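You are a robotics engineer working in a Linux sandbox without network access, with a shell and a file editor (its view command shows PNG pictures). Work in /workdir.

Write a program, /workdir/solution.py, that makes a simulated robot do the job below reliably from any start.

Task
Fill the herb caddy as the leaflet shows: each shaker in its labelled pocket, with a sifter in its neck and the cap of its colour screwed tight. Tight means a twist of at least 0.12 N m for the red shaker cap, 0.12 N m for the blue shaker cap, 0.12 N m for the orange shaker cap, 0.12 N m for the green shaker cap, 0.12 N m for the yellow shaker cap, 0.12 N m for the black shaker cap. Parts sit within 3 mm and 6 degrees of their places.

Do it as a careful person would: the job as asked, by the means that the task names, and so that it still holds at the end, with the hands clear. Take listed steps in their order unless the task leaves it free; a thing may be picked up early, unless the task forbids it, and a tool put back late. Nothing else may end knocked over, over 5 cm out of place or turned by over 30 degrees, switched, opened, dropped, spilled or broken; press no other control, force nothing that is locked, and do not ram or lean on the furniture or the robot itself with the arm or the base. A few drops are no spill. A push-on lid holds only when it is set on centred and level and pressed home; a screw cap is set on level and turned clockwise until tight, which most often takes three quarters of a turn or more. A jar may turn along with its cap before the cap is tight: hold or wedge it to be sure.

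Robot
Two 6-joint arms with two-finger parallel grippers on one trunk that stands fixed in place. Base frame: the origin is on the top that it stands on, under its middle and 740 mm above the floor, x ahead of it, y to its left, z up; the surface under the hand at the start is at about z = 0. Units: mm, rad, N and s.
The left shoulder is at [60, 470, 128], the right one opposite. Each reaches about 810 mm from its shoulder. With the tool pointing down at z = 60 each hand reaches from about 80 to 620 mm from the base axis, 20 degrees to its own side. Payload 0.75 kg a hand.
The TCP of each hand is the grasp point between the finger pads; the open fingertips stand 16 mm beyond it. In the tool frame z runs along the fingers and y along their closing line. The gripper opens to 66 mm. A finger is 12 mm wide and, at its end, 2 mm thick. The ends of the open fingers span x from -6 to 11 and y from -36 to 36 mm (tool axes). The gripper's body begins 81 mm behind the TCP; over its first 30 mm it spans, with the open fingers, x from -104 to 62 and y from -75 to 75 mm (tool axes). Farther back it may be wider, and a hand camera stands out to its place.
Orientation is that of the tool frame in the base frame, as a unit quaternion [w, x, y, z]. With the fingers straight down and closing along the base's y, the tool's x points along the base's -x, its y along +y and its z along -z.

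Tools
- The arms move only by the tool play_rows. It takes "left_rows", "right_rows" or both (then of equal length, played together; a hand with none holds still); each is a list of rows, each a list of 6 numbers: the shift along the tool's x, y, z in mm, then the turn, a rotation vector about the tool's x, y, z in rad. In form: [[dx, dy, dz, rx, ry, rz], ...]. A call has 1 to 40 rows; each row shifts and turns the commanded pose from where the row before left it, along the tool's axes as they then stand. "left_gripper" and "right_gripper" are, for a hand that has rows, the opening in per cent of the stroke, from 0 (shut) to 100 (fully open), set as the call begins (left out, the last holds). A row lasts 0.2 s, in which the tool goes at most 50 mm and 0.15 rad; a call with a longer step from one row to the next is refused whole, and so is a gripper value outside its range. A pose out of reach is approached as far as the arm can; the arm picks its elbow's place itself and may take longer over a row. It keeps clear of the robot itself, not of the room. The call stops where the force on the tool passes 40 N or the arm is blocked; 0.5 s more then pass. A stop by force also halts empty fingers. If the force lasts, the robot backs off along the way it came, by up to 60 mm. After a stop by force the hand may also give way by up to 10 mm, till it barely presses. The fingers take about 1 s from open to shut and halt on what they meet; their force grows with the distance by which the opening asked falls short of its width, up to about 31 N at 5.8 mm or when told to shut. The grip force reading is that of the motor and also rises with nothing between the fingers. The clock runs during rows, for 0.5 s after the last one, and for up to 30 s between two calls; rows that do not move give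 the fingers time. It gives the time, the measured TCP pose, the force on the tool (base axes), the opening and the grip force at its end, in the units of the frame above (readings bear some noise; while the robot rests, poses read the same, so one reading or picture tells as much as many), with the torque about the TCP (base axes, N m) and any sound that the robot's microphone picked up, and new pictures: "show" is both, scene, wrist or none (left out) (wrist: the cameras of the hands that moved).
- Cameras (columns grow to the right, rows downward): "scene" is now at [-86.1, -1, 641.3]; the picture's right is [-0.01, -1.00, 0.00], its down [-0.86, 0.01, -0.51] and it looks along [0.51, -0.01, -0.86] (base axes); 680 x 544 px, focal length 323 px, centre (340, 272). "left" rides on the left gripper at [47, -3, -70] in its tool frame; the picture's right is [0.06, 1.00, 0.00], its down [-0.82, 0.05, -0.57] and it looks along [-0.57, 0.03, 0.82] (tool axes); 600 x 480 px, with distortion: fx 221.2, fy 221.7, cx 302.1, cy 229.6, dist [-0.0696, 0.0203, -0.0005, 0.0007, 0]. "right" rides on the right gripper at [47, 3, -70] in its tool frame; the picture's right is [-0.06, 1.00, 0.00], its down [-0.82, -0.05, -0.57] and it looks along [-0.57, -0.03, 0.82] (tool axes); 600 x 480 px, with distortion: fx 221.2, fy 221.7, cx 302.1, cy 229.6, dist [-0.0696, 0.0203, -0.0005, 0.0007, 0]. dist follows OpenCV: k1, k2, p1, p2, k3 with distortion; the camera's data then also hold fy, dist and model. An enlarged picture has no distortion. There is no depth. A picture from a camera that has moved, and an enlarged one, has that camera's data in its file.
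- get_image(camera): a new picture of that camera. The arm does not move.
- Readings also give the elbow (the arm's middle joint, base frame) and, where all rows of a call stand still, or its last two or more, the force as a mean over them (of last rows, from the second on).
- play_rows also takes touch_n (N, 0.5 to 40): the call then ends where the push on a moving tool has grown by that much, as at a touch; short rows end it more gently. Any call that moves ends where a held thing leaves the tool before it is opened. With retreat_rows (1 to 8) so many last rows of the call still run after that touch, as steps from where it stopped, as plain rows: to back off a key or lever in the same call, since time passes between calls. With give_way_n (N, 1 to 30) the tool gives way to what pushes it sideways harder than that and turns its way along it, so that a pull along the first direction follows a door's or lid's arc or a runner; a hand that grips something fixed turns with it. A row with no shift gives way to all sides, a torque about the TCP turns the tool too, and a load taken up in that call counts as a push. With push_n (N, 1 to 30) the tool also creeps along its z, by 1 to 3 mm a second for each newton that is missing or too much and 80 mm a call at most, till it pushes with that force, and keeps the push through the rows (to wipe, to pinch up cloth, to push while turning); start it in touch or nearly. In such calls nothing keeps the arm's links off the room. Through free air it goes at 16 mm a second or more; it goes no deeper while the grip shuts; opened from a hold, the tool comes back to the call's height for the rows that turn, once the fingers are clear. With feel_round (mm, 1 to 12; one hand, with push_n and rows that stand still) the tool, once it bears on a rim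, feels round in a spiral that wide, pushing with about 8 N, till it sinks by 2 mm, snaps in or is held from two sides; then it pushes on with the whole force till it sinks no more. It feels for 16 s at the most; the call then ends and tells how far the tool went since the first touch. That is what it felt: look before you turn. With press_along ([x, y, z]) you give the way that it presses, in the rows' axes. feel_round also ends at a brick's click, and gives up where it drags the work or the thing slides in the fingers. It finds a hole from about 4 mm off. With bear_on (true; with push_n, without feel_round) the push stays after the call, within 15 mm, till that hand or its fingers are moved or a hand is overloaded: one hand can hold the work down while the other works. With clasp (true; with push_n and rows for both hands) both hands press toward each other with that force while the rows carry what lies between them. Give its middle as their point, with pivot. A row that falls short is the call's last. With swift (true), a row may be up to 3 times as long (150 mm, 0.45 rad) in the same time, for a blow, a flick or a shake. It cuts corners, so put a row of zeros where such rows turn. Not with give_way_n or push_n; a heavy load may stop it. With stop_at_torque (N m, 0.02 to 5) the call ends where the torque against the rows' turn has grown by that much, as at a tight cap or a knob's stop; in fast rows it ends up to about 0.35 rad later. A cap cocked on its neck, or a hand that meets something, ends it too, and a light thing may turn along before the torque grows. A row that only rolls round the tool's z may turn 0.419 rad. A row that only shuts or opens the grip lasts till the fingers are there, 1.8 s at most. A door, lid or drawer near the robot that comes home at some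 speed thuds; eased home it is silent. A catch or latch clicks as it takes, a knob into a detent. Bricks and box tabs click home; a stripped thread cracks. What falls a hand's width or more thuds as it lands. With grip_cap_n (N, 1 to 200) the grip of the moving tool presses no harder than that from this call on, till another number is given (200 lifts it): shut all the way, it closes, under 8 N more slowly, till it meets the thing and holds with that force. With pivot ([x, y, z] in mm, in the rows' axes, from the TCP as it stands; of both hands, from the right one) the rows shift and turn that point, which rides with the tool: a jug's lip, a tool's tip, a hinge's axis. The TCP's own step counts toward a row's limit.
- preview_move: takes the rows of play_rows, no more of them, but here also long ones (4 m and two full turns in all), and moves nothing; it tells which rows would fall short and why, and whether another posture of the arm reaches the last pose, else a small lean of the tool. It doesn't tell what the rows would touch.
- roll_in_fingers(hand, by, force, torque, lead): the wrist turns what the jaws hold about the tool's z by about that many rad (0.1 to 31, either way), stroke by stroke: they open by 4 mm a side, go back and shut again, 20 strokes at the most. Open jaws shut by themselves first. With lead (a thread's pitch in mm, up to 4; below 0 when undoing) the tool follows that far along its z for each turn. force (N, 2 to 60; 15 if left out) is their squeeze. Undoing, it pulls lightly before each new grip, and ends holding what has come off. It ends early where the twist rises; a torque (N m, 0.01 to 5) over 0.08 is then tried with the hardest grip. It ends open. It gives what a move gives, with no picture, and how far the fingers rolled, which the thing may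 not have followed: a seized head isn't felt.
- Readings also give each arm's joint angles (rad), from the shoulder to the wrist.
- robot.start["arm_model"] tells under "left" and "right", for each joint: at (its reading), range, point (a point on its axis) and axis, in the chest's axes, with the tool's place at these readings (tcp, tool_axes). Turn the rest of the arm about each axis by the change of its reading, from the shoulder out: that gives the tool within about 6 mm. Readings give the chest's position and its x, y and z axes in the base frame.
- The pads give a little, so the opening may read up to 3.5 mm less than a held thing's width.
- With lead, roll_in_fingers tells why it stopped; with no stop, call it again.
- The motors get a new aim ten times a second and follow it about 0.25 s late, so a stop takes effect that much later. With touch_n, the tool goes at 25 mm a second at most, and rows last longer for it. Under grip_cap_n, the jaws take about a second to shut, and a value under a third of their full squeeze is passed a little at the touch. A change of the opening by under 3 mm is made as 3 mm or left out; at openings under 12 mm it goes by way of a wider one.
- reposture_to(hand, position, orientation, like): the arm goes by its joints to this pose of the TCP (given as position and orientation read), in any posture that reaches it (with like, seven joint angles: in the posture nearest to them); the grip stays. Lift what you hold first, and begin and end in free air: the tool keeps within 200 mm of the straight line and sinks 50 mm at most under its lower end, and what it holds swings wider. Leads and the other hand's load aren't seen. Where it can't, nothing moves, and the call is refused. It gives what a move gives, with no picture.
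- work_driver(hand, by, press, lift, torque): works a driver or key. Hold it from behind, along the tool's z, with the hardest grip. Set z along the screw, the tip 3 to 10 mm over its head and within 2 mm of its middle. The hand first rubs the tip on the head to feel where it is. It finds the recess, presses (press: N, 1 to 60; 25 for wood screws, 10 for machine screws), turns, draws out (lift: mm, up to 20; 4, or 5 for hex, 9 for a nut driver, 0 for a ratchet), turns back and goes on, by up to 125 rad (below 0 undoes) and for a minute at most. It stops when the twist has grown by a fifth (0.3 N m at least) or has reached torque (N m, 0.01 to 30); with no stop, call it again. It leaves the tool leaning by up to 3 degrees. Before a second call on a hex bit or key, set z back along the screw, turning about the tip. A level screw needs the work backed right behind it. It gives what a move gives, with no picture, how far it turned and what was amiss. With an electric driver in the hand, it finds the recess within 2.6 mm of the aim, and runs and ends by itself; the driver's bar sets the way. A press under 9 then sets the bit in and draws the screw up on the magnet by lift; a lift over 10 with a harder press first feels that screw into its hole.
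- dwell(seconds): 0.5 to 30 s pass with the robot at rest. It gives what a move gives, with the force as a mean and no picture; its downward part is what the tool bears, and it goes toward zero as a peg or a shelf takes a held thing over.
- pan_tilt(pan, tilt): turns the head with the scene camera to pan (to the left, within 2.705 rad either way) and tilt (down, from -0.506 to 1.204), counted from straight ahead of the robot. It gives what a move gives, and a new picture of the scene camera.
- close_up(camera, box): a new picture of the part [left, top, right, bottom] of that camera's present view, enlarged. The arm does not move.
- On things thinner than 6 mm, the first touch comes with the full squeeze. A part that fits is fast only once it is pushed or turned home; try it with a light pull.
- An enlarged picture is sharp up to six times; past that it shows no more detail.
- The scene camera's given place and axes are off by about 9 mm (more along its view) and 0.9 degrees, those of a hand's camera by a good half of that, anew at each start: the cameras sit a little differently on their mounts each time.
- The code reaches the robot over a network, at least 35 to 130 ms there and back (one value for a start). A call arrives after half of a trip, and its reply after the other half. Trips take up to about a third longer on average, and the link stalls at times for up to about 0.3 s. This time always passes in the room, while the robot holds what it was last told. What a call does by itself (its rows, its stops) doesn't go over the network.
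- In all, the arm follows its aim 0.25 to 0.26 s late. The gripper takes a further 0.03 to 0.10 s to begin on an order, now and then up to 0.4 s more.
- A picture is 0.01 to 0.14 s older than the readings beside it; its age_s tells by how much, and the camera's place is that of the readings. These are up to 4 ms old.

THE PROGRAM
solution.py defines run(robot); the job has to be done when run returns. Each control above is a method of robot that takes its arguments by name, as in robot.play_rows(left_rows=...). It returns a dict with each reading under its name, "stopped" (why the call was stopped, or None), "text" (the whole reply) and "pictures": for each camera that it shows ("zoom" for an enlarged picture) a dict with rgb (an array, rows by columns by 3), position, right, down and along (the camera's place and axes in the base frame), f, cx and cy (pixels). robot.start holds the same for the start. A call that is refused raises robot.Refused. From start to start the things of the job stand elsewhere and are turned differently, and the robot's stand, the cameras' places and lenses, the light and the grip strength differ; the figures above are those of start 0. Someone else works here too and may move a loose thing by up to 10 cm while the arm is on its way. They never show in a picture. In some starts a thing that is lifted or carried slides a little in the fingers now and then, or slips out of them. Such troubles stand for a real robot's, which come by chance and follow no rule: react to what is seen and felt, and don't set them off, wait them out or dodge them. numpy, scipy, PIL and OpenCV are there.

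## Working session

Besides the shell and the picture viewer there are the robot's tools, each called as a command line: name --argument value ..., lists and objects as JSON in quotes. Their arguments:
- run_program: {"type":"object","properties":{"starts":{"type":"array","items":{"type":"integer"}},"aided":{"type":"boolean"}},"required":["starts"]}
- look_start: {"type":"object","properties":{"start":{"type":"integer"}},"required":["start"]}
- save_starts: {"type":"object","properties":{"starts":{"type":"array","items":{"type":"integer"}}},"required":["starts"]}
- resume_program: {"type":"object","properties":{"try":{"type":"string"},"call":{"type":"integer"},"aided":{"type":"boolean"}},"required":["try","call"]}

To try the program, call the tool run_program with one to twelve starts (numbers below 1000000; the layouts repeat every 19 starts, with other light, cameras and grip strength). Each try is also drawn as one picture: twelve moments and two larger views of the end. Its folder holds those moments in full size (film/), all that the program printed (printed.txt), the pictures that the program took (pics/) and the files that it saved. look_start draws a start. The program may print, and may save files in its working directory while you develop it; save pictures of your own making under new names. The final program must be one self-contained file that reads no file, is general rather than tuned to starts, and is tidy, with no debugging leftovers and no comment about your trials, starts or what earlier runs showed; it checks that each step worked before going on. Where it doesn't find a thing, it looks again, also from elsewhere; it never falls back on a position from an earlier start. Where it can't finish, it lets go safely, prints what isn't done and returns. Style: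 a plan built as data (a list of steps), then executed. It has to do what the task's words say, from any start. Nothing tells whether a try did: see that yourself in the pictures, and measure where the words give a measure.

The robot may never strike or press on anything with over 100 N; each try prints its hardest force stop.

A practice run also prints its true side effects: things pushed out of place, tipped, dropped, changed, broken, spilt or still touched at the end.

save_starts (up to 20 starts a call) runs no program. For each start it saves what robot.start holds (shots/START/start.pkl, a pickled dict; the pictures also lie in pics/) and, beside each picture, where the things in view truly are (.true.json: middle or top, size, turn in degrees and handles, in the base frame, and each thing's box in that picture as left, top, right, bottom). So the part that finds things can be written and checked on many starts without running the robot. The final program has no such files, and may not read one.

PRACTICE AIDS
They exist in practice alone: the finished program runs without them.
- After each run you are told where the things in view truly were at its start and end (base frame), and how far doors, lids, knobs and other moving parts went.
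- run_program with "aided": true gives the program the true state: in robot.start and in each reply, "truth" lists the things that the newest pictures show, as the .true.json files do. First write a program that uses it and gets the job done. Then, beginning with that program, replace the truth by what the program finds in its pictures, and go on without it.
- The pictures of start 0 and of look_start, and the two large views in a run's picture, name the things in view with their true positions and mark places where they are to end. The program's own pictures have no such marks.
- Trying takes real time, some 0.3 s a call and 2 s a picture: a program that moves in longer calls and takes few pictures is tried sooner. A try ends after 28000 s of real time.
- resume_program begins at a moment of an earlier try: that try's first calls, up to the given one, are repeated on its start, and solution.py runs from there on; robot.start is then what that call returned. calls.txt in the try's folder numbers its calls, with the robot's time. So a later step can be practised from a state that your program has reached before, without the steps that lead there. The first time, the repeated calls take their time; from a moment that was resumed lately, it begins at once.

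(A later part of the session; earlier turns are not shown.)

View /workdir/pics/m.png

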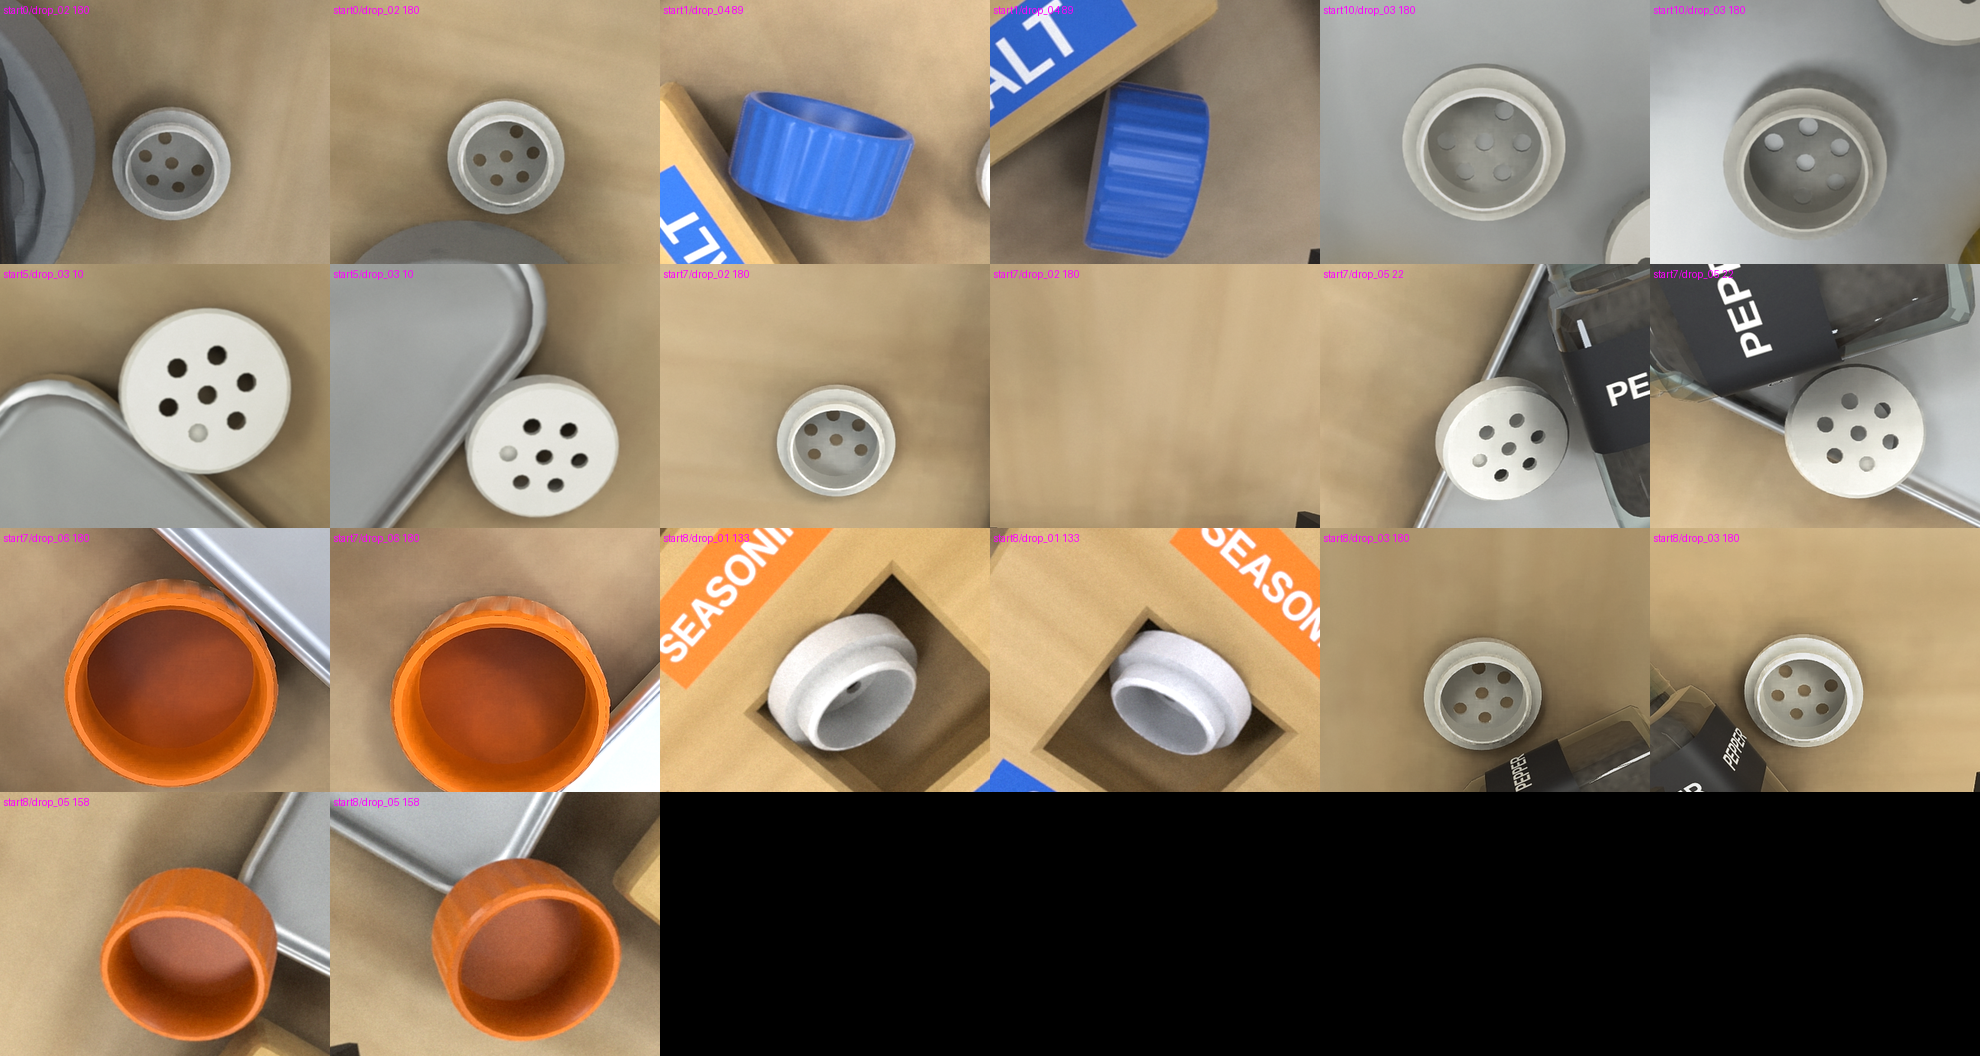

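```bash
cd /workdir && wc -l src/*.py && cat src/p1_geometry.py && cat src/p2_vision.py
```

```text
  137 src/p1_geometry.py
  439 src/p2_vision.py
  331 src/p3_arm.py
  238 src/p4_bench.py
  155 src/p5_work.py
  302 src/p6_job.py
 1602 total
"""Fills the herb caddy as its leaflet shows: shakers, then sifters, then caps.

Lengths are in mm and angles in rad.  A pose is a 4 x 4 matrix.  The world frame is the
base frame as the scene camera sees it; both arms are calibrated to it on the caddy's labels.
"""
import copy
from collections import namedtuple

import cv2
import numpy as np
from scipy.optimize import least_squares
from scipy.spatial.transform import Rotation

# ------------------------------------------------------------------ the things

# The leaflet's view from above: each pocket's middle in the caddy's frame.
POCKETS = {"green": (-76, 48), "red": (0, 48), "orange": (76, 48),
           "yellow": (-76, -34), "black": (0, -34), "blue": (76, -34)}
CADDY_HALF, CADDY_TOP, POCKET_FLOOR = np.array([120.0, 85.0]), 34.0, 12.0
LABEL_HALF, LABEL_SHIFT = np.array([28.0, 8.0]), np.array([0.0, -38.0])
SHAKER_HALF, SHAKER_TOP, SHAKER_CORNER, BAND = 21.15, 74.0, 7.2, (26.4, 52.4)
HERB_HALF, HERB_CORNER, HERB_TOP = 18.6, 7.5, 55.4
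SIFTER_RADIUS, SIFTER_TOP, SIFTER_BEVEL = 17.8, 14.0, 1.1
HOLE_RADIUS, HOLE_RING = 2.0, 8.43
CAP_RADIUS, CAP_TOP, CAP_BEVEL, THREAD_PITCH = 21.9, 22.4, 1.5, 4.0
# How high a sifter's foot stands in its shaker; a cap meets the thread at the same height.
NECK = 68.0


class Trouble(Exception):
    """A step cannot be finished."""


# ------------------------------------------------------------------ geometry

UP = np.array([0.0, 0.0, 1.0])
DOWN = np.diag([-1.0, 1.0, -1.0])


def turn(vector):
    return Rotation.from_rotvec(vector).as_matrix()


def turn_of(rotation):
    return Rotation.from_matrix(rotation).as_rotvec()


def pose(rotation=None, place=(0, 0, 0)):
    T = np.eye(4)
    if rotation is not None:
        T[:3, :3] = rotation
    T[:3, 3] = place
    return T


def inverse(T):
    return pose(T[:3, :3].T, -T[:3, :3].T @ T[:3, 3])


def carried(T, points):
    return np.asarray(points, float) @ T[:3, :3].T + T[:3, 3]


def nudge(step):
    """The pose given by a shift and a rotation vector."""
    return pose(turn(step[3:]), step[:3])


def nudge_of(T):
    return np.r_[T[:3, 3], turn_of(T[:3, :3])]


def shifted(T, by):
    return pose(None, by) @ T


def raised(T, z):
    """The same pose, at this height at least."""
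    return shifted(T, max(z - T[2, 3], 0) * UP)


def way_between(T, target):
    """The shift and the turn, in world axes, that lead from one pose to another."""
    return np.r_[target[:3, 3] - T[:3, 3], turn_of(target[:3, :3] @ T[:3, :3].T)]


def standing(place, yaw=0.0):
    """The pose of an upright thing whose foot is at this place."""
    return pose(turn(yaw * UP), place)


def pointing_down(place, yaw):
    """A vertical tool pose; its camera looks along the heading yaw."""
    return pose(turn(yaw * UP) @ DOWN, place)


def yaw_of(T):
    """The heading of a thing, or of a tool that points down."""
    return float(np.arctan2(-T[0, 1], T[1, 1]))


def tilt_of(T):
    return float(np.arccos(np.clip(abs(T[2, 2]), 0, 1)))


def wrapped(angle, period=2 * np.pi):
    return (angle + period / 2) % period - period / 2


def heading(angle):
    """Level unit vectors for one angle or for many."""
    angle = np.asarray(angle, float)
    return np.stack([np.cos(angle), np.sin(angle), 0 * angle], -1)


def bearing(vector):
    return float(np.arctan2(vector[1], vector[0]))


def apart(a, b):
    """The level distance between places."""
    return np.linalg.norm(np.asarray(a)[..., :2] - np.asarray(b)[..., :2], axis=-1)


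def at_height(flat, z):
    flat = np.asarray(flat, float)[..., :2]
    return np.concatenate([flat, np.full(flat.shape[:-1] + (1,), z)], -1)


def grid(xs, ys):
    return np.stack(np.meshgrid(xs, ys, indexing="ij"), -1).astype(float)


def ramp(value, low, high):
    return np.clip((value - low) / (high - low), 0, 1)


# ------------------------------------------------------------------ pictures

TABLE_RGB = np.array([200.0, 175.0, 135.0])
# hue, its tolerance, least saturation
TINTS = {"red": (0, 10, 0.42), "orange": (25, 7, 0.58), "yellow": (51, 7, 0.55),
         "green": (128, 26, 0.25), "blue": (218, 16, 0.42)}


def hsv_of(rgb):
    flat = np.ascontiguousarray(rgb, np.float32).reshape(1, -1, 3) / 255
    return np.moveaxis(cv2.cvtColor(flat, cv2.COLOR_RGB2HSV).reshape(np.shape(rgb)), -1, 0)


def likeness(kind, rgb):
    """How much each colour is of a kind, from 0 to 1."""
    if kind == "any":
        return np.ones(np.shape(rgb)[:-1])
    if kind.startswith("not "):
        return 1 - likeness(kind[4:], rgb)
    hue, saturation, value = hsv_of(rgb)

    def near(middle, tolerance):
        return ramp(-np.abs(wrapped(hue - middle, 360)), -1.6 * tolerance, -0.8 * tolerance)

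    if kind == "black":
        return ramp(-value, -0.5, -0.4) * ramp(-saturation * value, -0.13, -0.09)
    if kind == "white":
        return ramp(-saturation, -0.25, -0.15) * ramp(value, 0.2, 0.3)
    if kind == "wood":
        return (near(38, 11) * ramp(saturation, 0.13, 0.2) * ramp(-saturation, -0.72, -0.62)
                * ramp(value, 0.25, 0.35))
    middle, tolerance, least = TINTS[kind]
    return near(middle, tolerance) * ramp(saturation, least - 0.05, least + 0.08) * ramp(value, 0.1, 0.16)


def meeting(inner, outer, within, beyond):
    """How well the colours on the two sides of an edge are of the kinds expected there."""
    if inner in ("dark", "bright"):
        rise = np.log((beyond.mean(-1) + 8) / (within.mean(-1) + 8))
        return ramp(rise if inner == "dark" else -rise, 0.05, 0.3)
    return likeness(inner, within) * likeness(outer, beyond)


def balance_of(rgb):
    """The gains that give the wood in a picture its standard colour; None if little wood shows."""
    some = rgb[::4, ::4].astype(np.float32)
    hue, saturation, value = hsv_of(some)
    wood = (hue > 20) & (hue < 70) & (saturation > 0.1) & (saturation < 0.55) & (value > 0.3) & (value < 0.97)
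    return TABLE_RGB / np.median(some[wood], 0) if wood.mean() > 0.06 else None


def camera_pose(picture):
    u, _, v = np.linalg.svd(np.array([picture["right"], picture["down"], picture["along"]], float).T)
    return pose(u @ v, picture["position"])


class View:
    """A colour-balanced picture, its camera's pose, and a mask of what is known to be in the way."""

    def __init__(self, picture, camera, gains):
        raw = np.asarray(picture["rgb"], np.float32)
        self.image = raw * np.asarray(gains, np.float32)
        glare = ramp(raw.min(2, keepdims=True), 205, 240)
        self.image += glare * (self.image.max(2, keepdims=True) - self.image)
        self.focal = np.array([picture["f"], picture.get("fy", picture["f"])], float)
        self.centre = np.array([picture["cx"], picture["cy"]], float) - 0.5
        self.distortion = picture.get("dist")
        self.camera = camera
        self.size = np.array(self.image.shape[1::-1])
        self.clear = np.ones(self.image.shape[:2], np.float32)
        self.maps = {}

    def pixels_of(self, local):
        """Pixels of points given in the camera's frame."""
        flat = local[..., :2] / np.maximum(local[..., 2:], 1.0)
        if self.distortion is not None:
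            k1, k2, p1, p2, k3 = self.distortion
            x, y = np.moveaxis(np.clip(flat, -4, 4), -1, 0)
            r2 = np.minimum(x * x + y * y, 4.5)
            k = 1 + r2 * (k1 + r2 * (k2 + r2 * k3))
            flat = np.stack([x * k + 2 * p1 * x * y + p2 * (r2 + 2 * x * x),
                             y * k + p1 * (r2 + 2 * y * y) + 2 * p2 * x * y], -1)
        return np.clip(flat * self.focal + self.centre, -20000, 20000)

    def pixels(self, points):
        return self.pixels_of(carried(inverse(self.camera), points))

    def sample(self, pixels, image=None):
        image = self.image if image is None else image
        flat = pixels.reshape(-1, 2).astype(np.float32)
        rows = np.vstack([flat, np.zeros((512 - len(flat) % 512, 2), np.float32)]).reshape(-1, 512, 2)
        values = cv2.remap(image, rows, None, cv2.INTER_LINEAR, borderMode=cv2.BORDER_CONSTANT)
        return values.reshape((-1,) + image.shape[2:])[:len(flat)].reshape(pixels.shape[:-1] + image.shape[2:])

    def share(self, kind, points):
        """How much the picture shows this kind of colour at each point."""
        if kind not in self.maps:
            self.maps[kind] = likeness(kind, cv2.GaussianBlur(self.image, (0, 0), 0.7)).astype(np.float32)
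        pixels = self.pixels(points)
        return self.sample(pixels, self.maps[kind]) * self.sample(pixels, self.clear)

    def shows(self, points):
        return self.sample(self.pixels(points), self.clear) > 0.99

    def without(self, bodies):
        """The same view with convex bodies, each given by points, masked."""
        view = copy.copy(self)
        view.clear = self.clear.copy()
        for points in bodies:
            local = carried(inverse(self.camera), points)
            if local[:, 2].min() > 3:
                hull = cv2.convexHull(np.round(self.pixels_of(local)).astype(np.int32))
                cv2.fillConvexPoly(view.clear, hull, 0)
                cv2.polylines(view.clear, [hull], True, 0, 5)
        return view

    def box_round(self, points):
        """The part of the picture that holds these points, as close_up takes it."""
        pixels = self.pixels(points).reshape(-1, 2)
        low, high = np.clip(pixels.min(0), 0, self.size - 20), np.clip(pixels.max(0), 20, self.size)
        return [int(low[0]), int(low[1]), int(np.ceil(high[0])), int(np.ceil(high[1]))]


# ------------------------------------------------------------------ outlines

# Points on an edge, its direction there, a direction to its outer side, the colours on both sides.
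Edge = namedtuple("Edge", "points along out inner outer")


def circle(radius, z, count=40):
    out = heading(np.arange(count) * 2 * np.pi / count)
    return radius * out + z * UP, out


def rounded_square(half, corner, z):
    """Points round a square with round corners, and their outward normals."""
    straight = half - corner
    bend = heading(np.radians([15, 35, 55, 75]))
    side = np.array([[half, y, 0] for y in np.linspace(-straight, straight, 11)])
    points = np.vstack([side, [straight, straight, 0] + corner * bend])
    out = np.vstack([np.tile([1.0, 0, 0], (len(side), 1)), bend])
    quarters = [turn(k * np.pi / 2 * UP).T for k in range(4)]
    return np.vstack([points @ q for q in quarters]) + z * UP, np.vstack([out @ q for q in quarters])


def facing(points, out, eye):
    """The cosine between a wall's normal and the way to the eye."""
    way = eye - points
    return np.sum(out * way, 1) / np.linalg.norm(way, axis=1)


def flanks(points, out, eye, heights, inner, outer):
    """The two upright edges along which a wall of this cross-section ends for the eye."""
    across = np.cross(UP, eye) / max(np.hypot(*eye[:2]), 1e-6)
    way = points[:, :2] - eye[:2]
    angle = np.arctan2(way @ across[:2], way @ -eye[:2] / max(np.hypot(*eye[:2]), 1e-6))
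    if np.ptp(angle) > 2.2:
        return []
    ends = [angle.argmin(), angle.argmax()]
    return [Edge(at_height(points[i], 0) + np.outer(heights, UP), np.tile(UP, (len(heights), 1)),
                 np.tile(out[i], (len(heights), 1)), inner, outer) for i in ends]


def caddy_outline(eye, colour=None):
    edges = []
    for name, pocket in POCKETS.items():
        rim = ([(x, s * LABEL_HALF[1], 0, s) for s in (-1, 1) for x in np.linspace(-26, 26, 14)]
               + [(s * LABEL_HALF[0], y, s, 0) for s in (-1, 1) for y in np.linspace(-6, 6, 6)])
        rim = np.array(rim, float)
        out = at_height(rim[:, 2:], 0)
        edges.append(Edge(at_height(rim[:, :2] + pocket + LABEL_SHIFT, CADDY_TOP),
                          np.cross(UP, out), out, name, "wood"))
    return edges


def shaker_outline(eye, colour):
    """The band's edges where it faces the eye, its rim where its dark inside shows, and the herbs' top."""
    sides = ("dark", "bright") if colour == "black" else (colour, "not " + colour)
    points, out = rounded_square(SHAKER_HALF, SHAKER_CORNER, 0)
    along = np.cross(UP, out)
    edges = flanks(points, out, eye, np.linspace(BAND[0] + 3, BAND[1] - 3, 8), *sides)
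    for z, way in zip(BAND, (-UP, UP)):
        seen = facing(points + z * UP, out, eye) > 0.1
        edges.append(Edge(points[seen] + z * UP, along[seen], np.tile(way, (seen.sum(), 1)), *sides))
    seen = np.abs(facing(points + BAND[1] * UP, out, eye) + 0.14) < 0.14
    edges.append(Edge(points[seen] + BAND[1] * UP, along[seen], out[seen], "dark", "bright"))
    points, out = rounded_square(HERB_HALF, HERB_CORNER, HERB_TOP)
    seen = facing(points, out, eye) > -0.25
    return edges + [Edge(points[seen], along[seen], out[seen], "bright", "dark")]


def rim_outline(eye, radius, top, bevel, inner, outer, count):
    """A disc's bevelled rim: its silhouette, and the bevel's lower edge where the wall faces the eye."""
    rim, out = circle(radius, top - bevel, count)
    near = facing(rim, out, eye)
    rim += np.where(facing(rim, out + UP, eye)[:, None] < 0, bevel * (UP - out), 0)
    return [Edge(points[seen], np.cross(UP, out[seen]), way[seen], inner, beyond) for points, seen, way, beyond
            in ((rim, near < 0, out, outer), (rim - bevel / 6 * out, near > 0.08, out - UP, "any"))]


def sifter_outline(eye, colour=None):
    points, out = circle(HOLE_RADIUS, SIFTER_TOP, 10)
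    holes = np.vstack([np.zeros(3), circle(HOLE_RING, 0, 6)[0]])
    out = np.tile(out, (len(holes), 1))
    return [Edge((holes[:, None] + points).reshape(-1, 3), np.cross(UP, out), out, "any", "white"),
            *rim_outline(eye, SIFTER_RADIUS, SIFTER_TOP, SIFTER_BEVEL, "white", "any", 32)]


def cap_outline(eye, colour):
    foot, out = circle(CAP_RADIUS, 0, 72)
    seen, sides = facing(foot, out, eye) > 0.05, (colour, "not " + colour)
    return [*flanks(foot, out, eye, np.linspace(3, CAP_TOP - 4, 6), *sides),
            Edge(foot[seen], np.cross(UP, out[seen]), out[seen], *sides),
            *rim_outline(eye, CAP_RADIUS, CAP_TOP, CAP_BEVEL, *sides, 72)]


Kind = namedtuple("Kind", "outline top width symmetry")
KINDS = {"caddy": Kind(caddy_outline, CADDY_TOP, 2 * CADDY_HALF[0], 2 * np.pi),
         "shaker": Kind(shaker_outline, SHAKER_TOP, 2 * SHAKER_HALF, np.pi / 2),
         "sifter": Kind(sifter_outline, SIFTER_TOP, 2 * SIFTER_RADIUS, np.pi / 3),
         "cap": Kind(cap_outline, CAP_TOP, 2 * CAP_RADIUS, None)}


def body_of(kind):
    """Points that span a thing, in its own frame."""
    if kind == "caddy":
        return np.vstack([at_height(grid([-1, 1], [-1, 1]).reshape(-1, 2) * CADDY_HALF, z) for z in (0, CADDY_TOP)])
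    if kind == "shaker":
        return np.vstack([rounded_square(SHAKER_HALF, SHAKER_CORNER, z)[0] for z in (0, 64)]
                         + [circle(18, SHAKER_TOP, 16)[0]])
    return np.vstack([circle(KINDS[kind].width / 2, z, 24)[0] for z in (0, KINDS[kind].top)])


# ------------------------------------------------------------------ fitting an outline

# seen: the share of the edge points in view that were found; count: how many that is;
# firmness: the information that the picture gave on a nudge of the pose.
Fit = namedtuple("Fit", "pose seen count firmness")


def trace(view, T, edge, reach):
    """Looks across an edge, `reach` mm to each side, for where its two colours meet."""
    points = carried(T, edge.points)
    here = view.pixels(points)
    along = view.pixels(points + 0.1 * edge.along @ T[:3, :3].T) - here
    normal = along[:, ::-1] * [1, -1] / (np.linalg.norm(along, axis=1, keepdims=True) + 1e-9)
    normal *= np.sign(np.sum(normal * (view.pixels(points + 0.1 * edge.out @ T[:3, :3].T) - here), 1))[:, None]
    scale = view.focal[0] / max(np.mean(carried(inverse(view.camera), points)[:, 2]), 20.0)
    span = max(reach * scale, 1.5)
    step = max(0.5, span / 24)
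    side = int(np.ceil(max(1.5, 0.45 * scale) / step))
    half = int(np.ceil(span / step))
    offsets = step * np.arange(-half - side - 2, half + side + 3)
    across = here[:, None] + offsets[None, :, None] * normal[:, None]
    colours, clear = view.sample(across), view.sample(across, view.clear) > 0.99
    change = np.linalg.norm(np.gradient(colours, axis=1), axis=2)
    at = np.arange(side + 2, len(offsets) - side - 2)
    merit = (meeting(edge.inner, edge.outer, colours[:, at - side], colours[:, at + side])
             * clear[:, at - side] * clear[:, at + side]
             * (change[:, at] >= change[:, at - 1]) * (change[:, at] >= change[:, at + 1]))
    jump = np.linalg.norm(colours[:, at + side] - colours[:, at - side], axis=2)
    score = merit * np.minimum(jump, 50) * (1 - 0.5 * (offsets[at] / (span + step)) ** 2)
    best, rows = score.argmax(1), np.arange(len(points))
    peak = at[best][:, None] + np.arange(-2, 3)
    weight = change[rows[:, None], peak] ** 2 + 1e-6
    offset = np.sum(weight * offsets[peak], 1) / weight.sum(1)
    found = (merit[rows, best] > 0.25) & (jump[rows, best] > 10)
    middle = len(offsets) // 2
    visible = clear[:, middle - side] & clear[:, middle + side]
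    return here + offset[:, None] * normal, normal, found, visible, np.full(len(points), scale)


def fit_outline(view, kind, colour, guess, doubt, reaches):
    """Fits a thing's pose to its edges, looking for them ever nearer to where they are expected.

    doubt gives how far the pose may lie from the guess, as a nudge in the thing's own frame.
    """
    T, prior = guess, np.diag(1 / np.asarray(doubt, float) ** 2)
    for reach in reaches:
        edges = KINDS[kind].outline(carried(inverse(T), view.camera[:3, 3]), colour)
        traces = [(edge.points,) + trace(view, T, edge, reach) for edge in edges if len(edge.points)]
        points, target, normal, found, visible, scale = (np.concatenate(part) for part in zip(*traces))
        if found.sum() < 8:
            return Fit(guess, 0.0, 0, np.zeros((6, 6)))

        def misses(at):
            return np.sum((target - view.pixels(carried(at, points))) * normal, 1)

        for _ in range(3):
            miss = misses(T)
            steps = np.diag([0.02] * 3 + [0.0004] * 3)
            slope = np.stack([(miss - misses(T @ nudge(step))) / step.sum() for step in steps], 1)
            noise = np.maximum(0.4, 0.12 * scale)
            spread = max(1.0, 1.2 * np.median(np.abs(miss / noise)[found]))
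            weight = found / (1 + (miss / noise / spread / 2.5) ** 2) ** 2 / (noise * spread) ** 2
            weight *= min(1.0, 40 / found.sum())
            firmness = slope.T @ (slope * weight[:, None])
            pull = prior @ nudge_of(inverse(guess) @ T)
            T = T @ nudge(np.linalg.solve(firmness + prior, slope.T @ (weight * miss) - pull))
    good = found & (np.abs(misses(T)) < np.maximum(0.9, 0.45 * scale))
    return Fit(T, good.sum() / max(visible.sum(), good.sum(), 1), int(good.sum()), firmness)


# ------------------------------------------------------------------ finding things

def peaks(score, places, least, spacing, most):
    """The indices of the best scores that lie at least `spacing` apart."""
    order = np.argsort(-score, axis=None)[:4000]
    order = order[score.ravel()[order] > least]
    flat, chosen = places.reshape(-1, places.shape[-1]), []
    while len(order) and len(chosen) < most:
        chosen.append(order[0])
        order = order[np.hypot(*(flat[order, :2] - flat[order[0], :2]).T) > spacing]
    return chosen


def spot_caddy(view, colour, low, high, foot):
    """Rough poses of the caddy: where labels of the right colours lie in bare wood."""
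    cell, border = 2, 70
    places = grid(np.arange(low[0] - cell * border, high[0] + cell * border, cell),
                  np.arange(low[1] - cell * border, high[1] + cell * border, cell))
    maps = {kind: cv2.blur(view.share(kind, at_height(places, foot + CADDY_TOP)), (3, 3)) for kind in (*POCKETS, "wood")}
    inner = places[border:-border, border:-border]

    def layer(kind, offset):
        i, j = border + np.round(offset / cell).astype(int)
        return maps[kind][i:i + inner.shape[0], j:j + inner.shape[1]]

    yaws = np.radians(np.arange(0, 360, 4))
    scores = []
    for yaw in yaws:
        rotation, score = turn(yaw * UP)[:2, :2], 0
        for name, pocket in POCKETS.items():
            for x in (-22, 0, 22):
                middle = pocket + LABEL_SHIFT + [x, 0]
                ink = sum(layer(name, rotation @ (middle + [0, y])) for y in (-5, 5))
                wood = np.minimum(*(layer("wood", rotation @ (middle + [0, y])) for y in (-11, 11)))
                score = score + ink * (0.2 + wood)
        scores.append(score)
    best, score = np.argmax(scores, 0), np.max(scores, 0)
    return [standing(at_height(inner.reshape(-1, 2)[i], foot), yaws[best.ravel()[i]])
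            for i in peaks(score, inner, max(2.0, 0.6 * score.max()), 30, 3)]


def spot_shaker(view, colour, low, high, foot):
    """Rough poses of a shaker: where its band shows on the faces that are turned to the camera."""
    places = at_height(grid(np.arange(low[0], high[0], 3), np.arange(low[1], high[1], 3)).reshape(-1, 2), foot)
    way = view.camera[:3, 3] - places
    front = places + SHAKER_HALF * heading(np.arctan2(way[:, 1], way[:, 0]))
    places = places[sum(view.share(colour, front + z * UP) for z in (BAND[0] + 4, BAND[1] - 4)) > 1]
    if not len(places):
        return []
    yaws = np.radians(np.arange(0, 90, 10))
    points, out = (part[::2] for part in rounded_square(SHAKER_HALF, SHAKER_CORNER, 0))
    herbs = 0.5 if colour == "black" else -1
    layers = ((BAND[0] - 4, herbs), (BAND[0] + 3, 1), (BAND[1] - 3, 1), (BAND[1] + 5, herbs))
    scores = []
    for yaw in yaws:
        ring, normal = (part @ turn(yaw * UP).T for part in (points, out))
        wall = places[:, None] + ring
        way = view.camera[:3, 3] - wall - np.mean(BAND) * UP
        slant = np.sum(way * normal, 2) / np.linalg.norm(way, axis=2)
        front, behind = ramp(slant, 0.05, 0.4), slant < 0.1
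        band = sum(weight * view.share(colour, wall + z * UP) for z, weight in layers)
        beyond = 1 - view.share("not " + colour, wall + 4 * normal + BAND[1] * UP)
        scores.append(np.sum(band * front, 1) / (front.sum(1) + 1) / (2 + max(2 * herbs, 0))
                      - np.sum(beyond * behind, 1) / (behind.sum(1) + 1))
    best, score = np.argmax(scores, 0), np.max(scores, 0)
    return [standing(places[i], yaws[best[i]]) for i in peaks(score, places, 0.2, 6, 8)]


def spot_sifter(view, colour, low, high, foot):
    """Rough poses of sifters: where the pattern of holes shows in white."""
    cell, half = 0.7, 17
    places = grid(np.arange(low[0] - 12, high[0] + 12, cell), np.arange(low[1] - 12, high[1] + 12, cell))
    points = at_height(places, foot + SIFTER_TOP)
    rgb = cv2.GaussianBlur(view.sample(view.pixels(points)), (0, 0), 0.6)
    plate = cv2.medianBlur(np.clip(0.8 * rgb, 0, 255).astype(np.uint8), 13)
    spots = np.minimum(np.linalg.norm(0.8 * rgb - plate, axis=2), 40).astype(np.float32)
    patch = grid(*[cell * np.arange(-half, half + 1)] * 2)
    yaws = np.radians(np.arange(0, 60, 7.5))
    scores = []
    for yaw in yaws:
        holes = np.vstack([np.zeros(3), HOLE_RING * heading(yaw + np.arange(6) * np.pi / 3)])[:, :2]
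        pattern = 1 - ramp(np.linalg.norm(patch[:, :, None] - holes, axis=3).min(2), 1.3, 3.0)
        scores.append(cv2.matchTemplate(spots, pattern.astype(np.float32), cv2.TM_CCOEFF_NORMED))
    inner = np.s_[half:-half, half:-half]
    white = cv2.blur(view.share("white", points), (2 * half, 2 * half))[inner]
    best, score = np.argmax(scores, 0), np.max(scores, 0) * ramp(white, 0.3, 0.55)
    return [standing(at_height(places[inner].reshape(-1, 2)[i], foot), yaws[best.ravel()[i]])
            for i in peaks(score, places[inner], 0.5, 25, 12)]


def spot_cap(view, colour, low, high, foot):
    """Rough poses of a cap: where a disc of its colour ends on the side away from the camera."""
    places = at_height(grid(np.arange(low[0], high[0], 2), np.arange(low[1], high[1], 2)).reshape(-1, 2), foot)
    places = places[view.share(colour, places + CAP_TOP * UP) > 0.5]
    if not len(places):
        return []
    disc = np.vstack([circle(18, CAP_TOP, 16)[0], circle(9, CAP_TOP, 6)[0]])
    away = places - view.camera[:3, 3]
    beyond = 26 * heading(np.arctan2(away[:, 1], away[:, 0])[:, None] + np.radians(np.arange(-100, 101, 20)))
    score = (view.share(colour, places[:, None] + disc).mean(1)
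             - view.share(colour, places[:, None] + beyond + CAP_TOP * UP).mean(1))
    return [standing(places[i]) for i in peaks(score, places, 0.5, 25, 4)]


SPOTTERS = {"caddy": spot_caddy, "shaker": spot_shaker, "sifter": spot_sifter, "cap": spot_cap}
LEAST_SEEN = {"caddy": 0.45, "shaker": 0.48, "sifter": 0.6, "cap": 0.45}


def find(view, kind, colour, low, high, doubt, foot=2.0, guess=None):
    """Fits of the things of this kind that stand between two corners, the clearest first.

    A guess is tried as well, and gives the height and the tilt that the fits are drawn to.
    """
    reaches = (1.5, 1.2, 1, 0.8) if kind == "sifter" else (5, 4, 3, 2, 1.2, 0.8)
    roughs = SPOTTERS[kind](view, colour, low, high, foot)
    if guess is not None:
        roughs = [guess] + [like(guess, rough, KINDS[kind].symmetry) for rough in roughs]
    fits = [fit_outline(view, kind, colour, rough, doubt, reaches) for rough in roughs]
    return sorted((fit for fit in fits if fit.seen >= LEAST_SEEN[kind] and fit.count >= 20), key=clarity, reverse=True)


def clarity(fit):
    return fit.seen * np.sqrt(fit.count)


def like(guess, rough, symmetry):
    """The guess, moved to a rough place and turned to the nearest match of its heading."""
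    twist = wrapped(yaw_of(rough) - yaw_of(guess), symmetry) if symmetry else 0.0
    return pose(guess[:3, :3] @ turn(twist * UP), at_height(rough[:3, 3], guess[2, 3]))


def find_near(view, kind, colour, guess, within, doubt):
    """The clearest fit of a thing that is thought to be within some mm of a pose, or None."""
    place = guess[:3, 3]
    fits = find(view, kind, colour, place[:2] - within, place[:2] + within, doubt, place[2], guess)
    return fits[0] if fits else None
```

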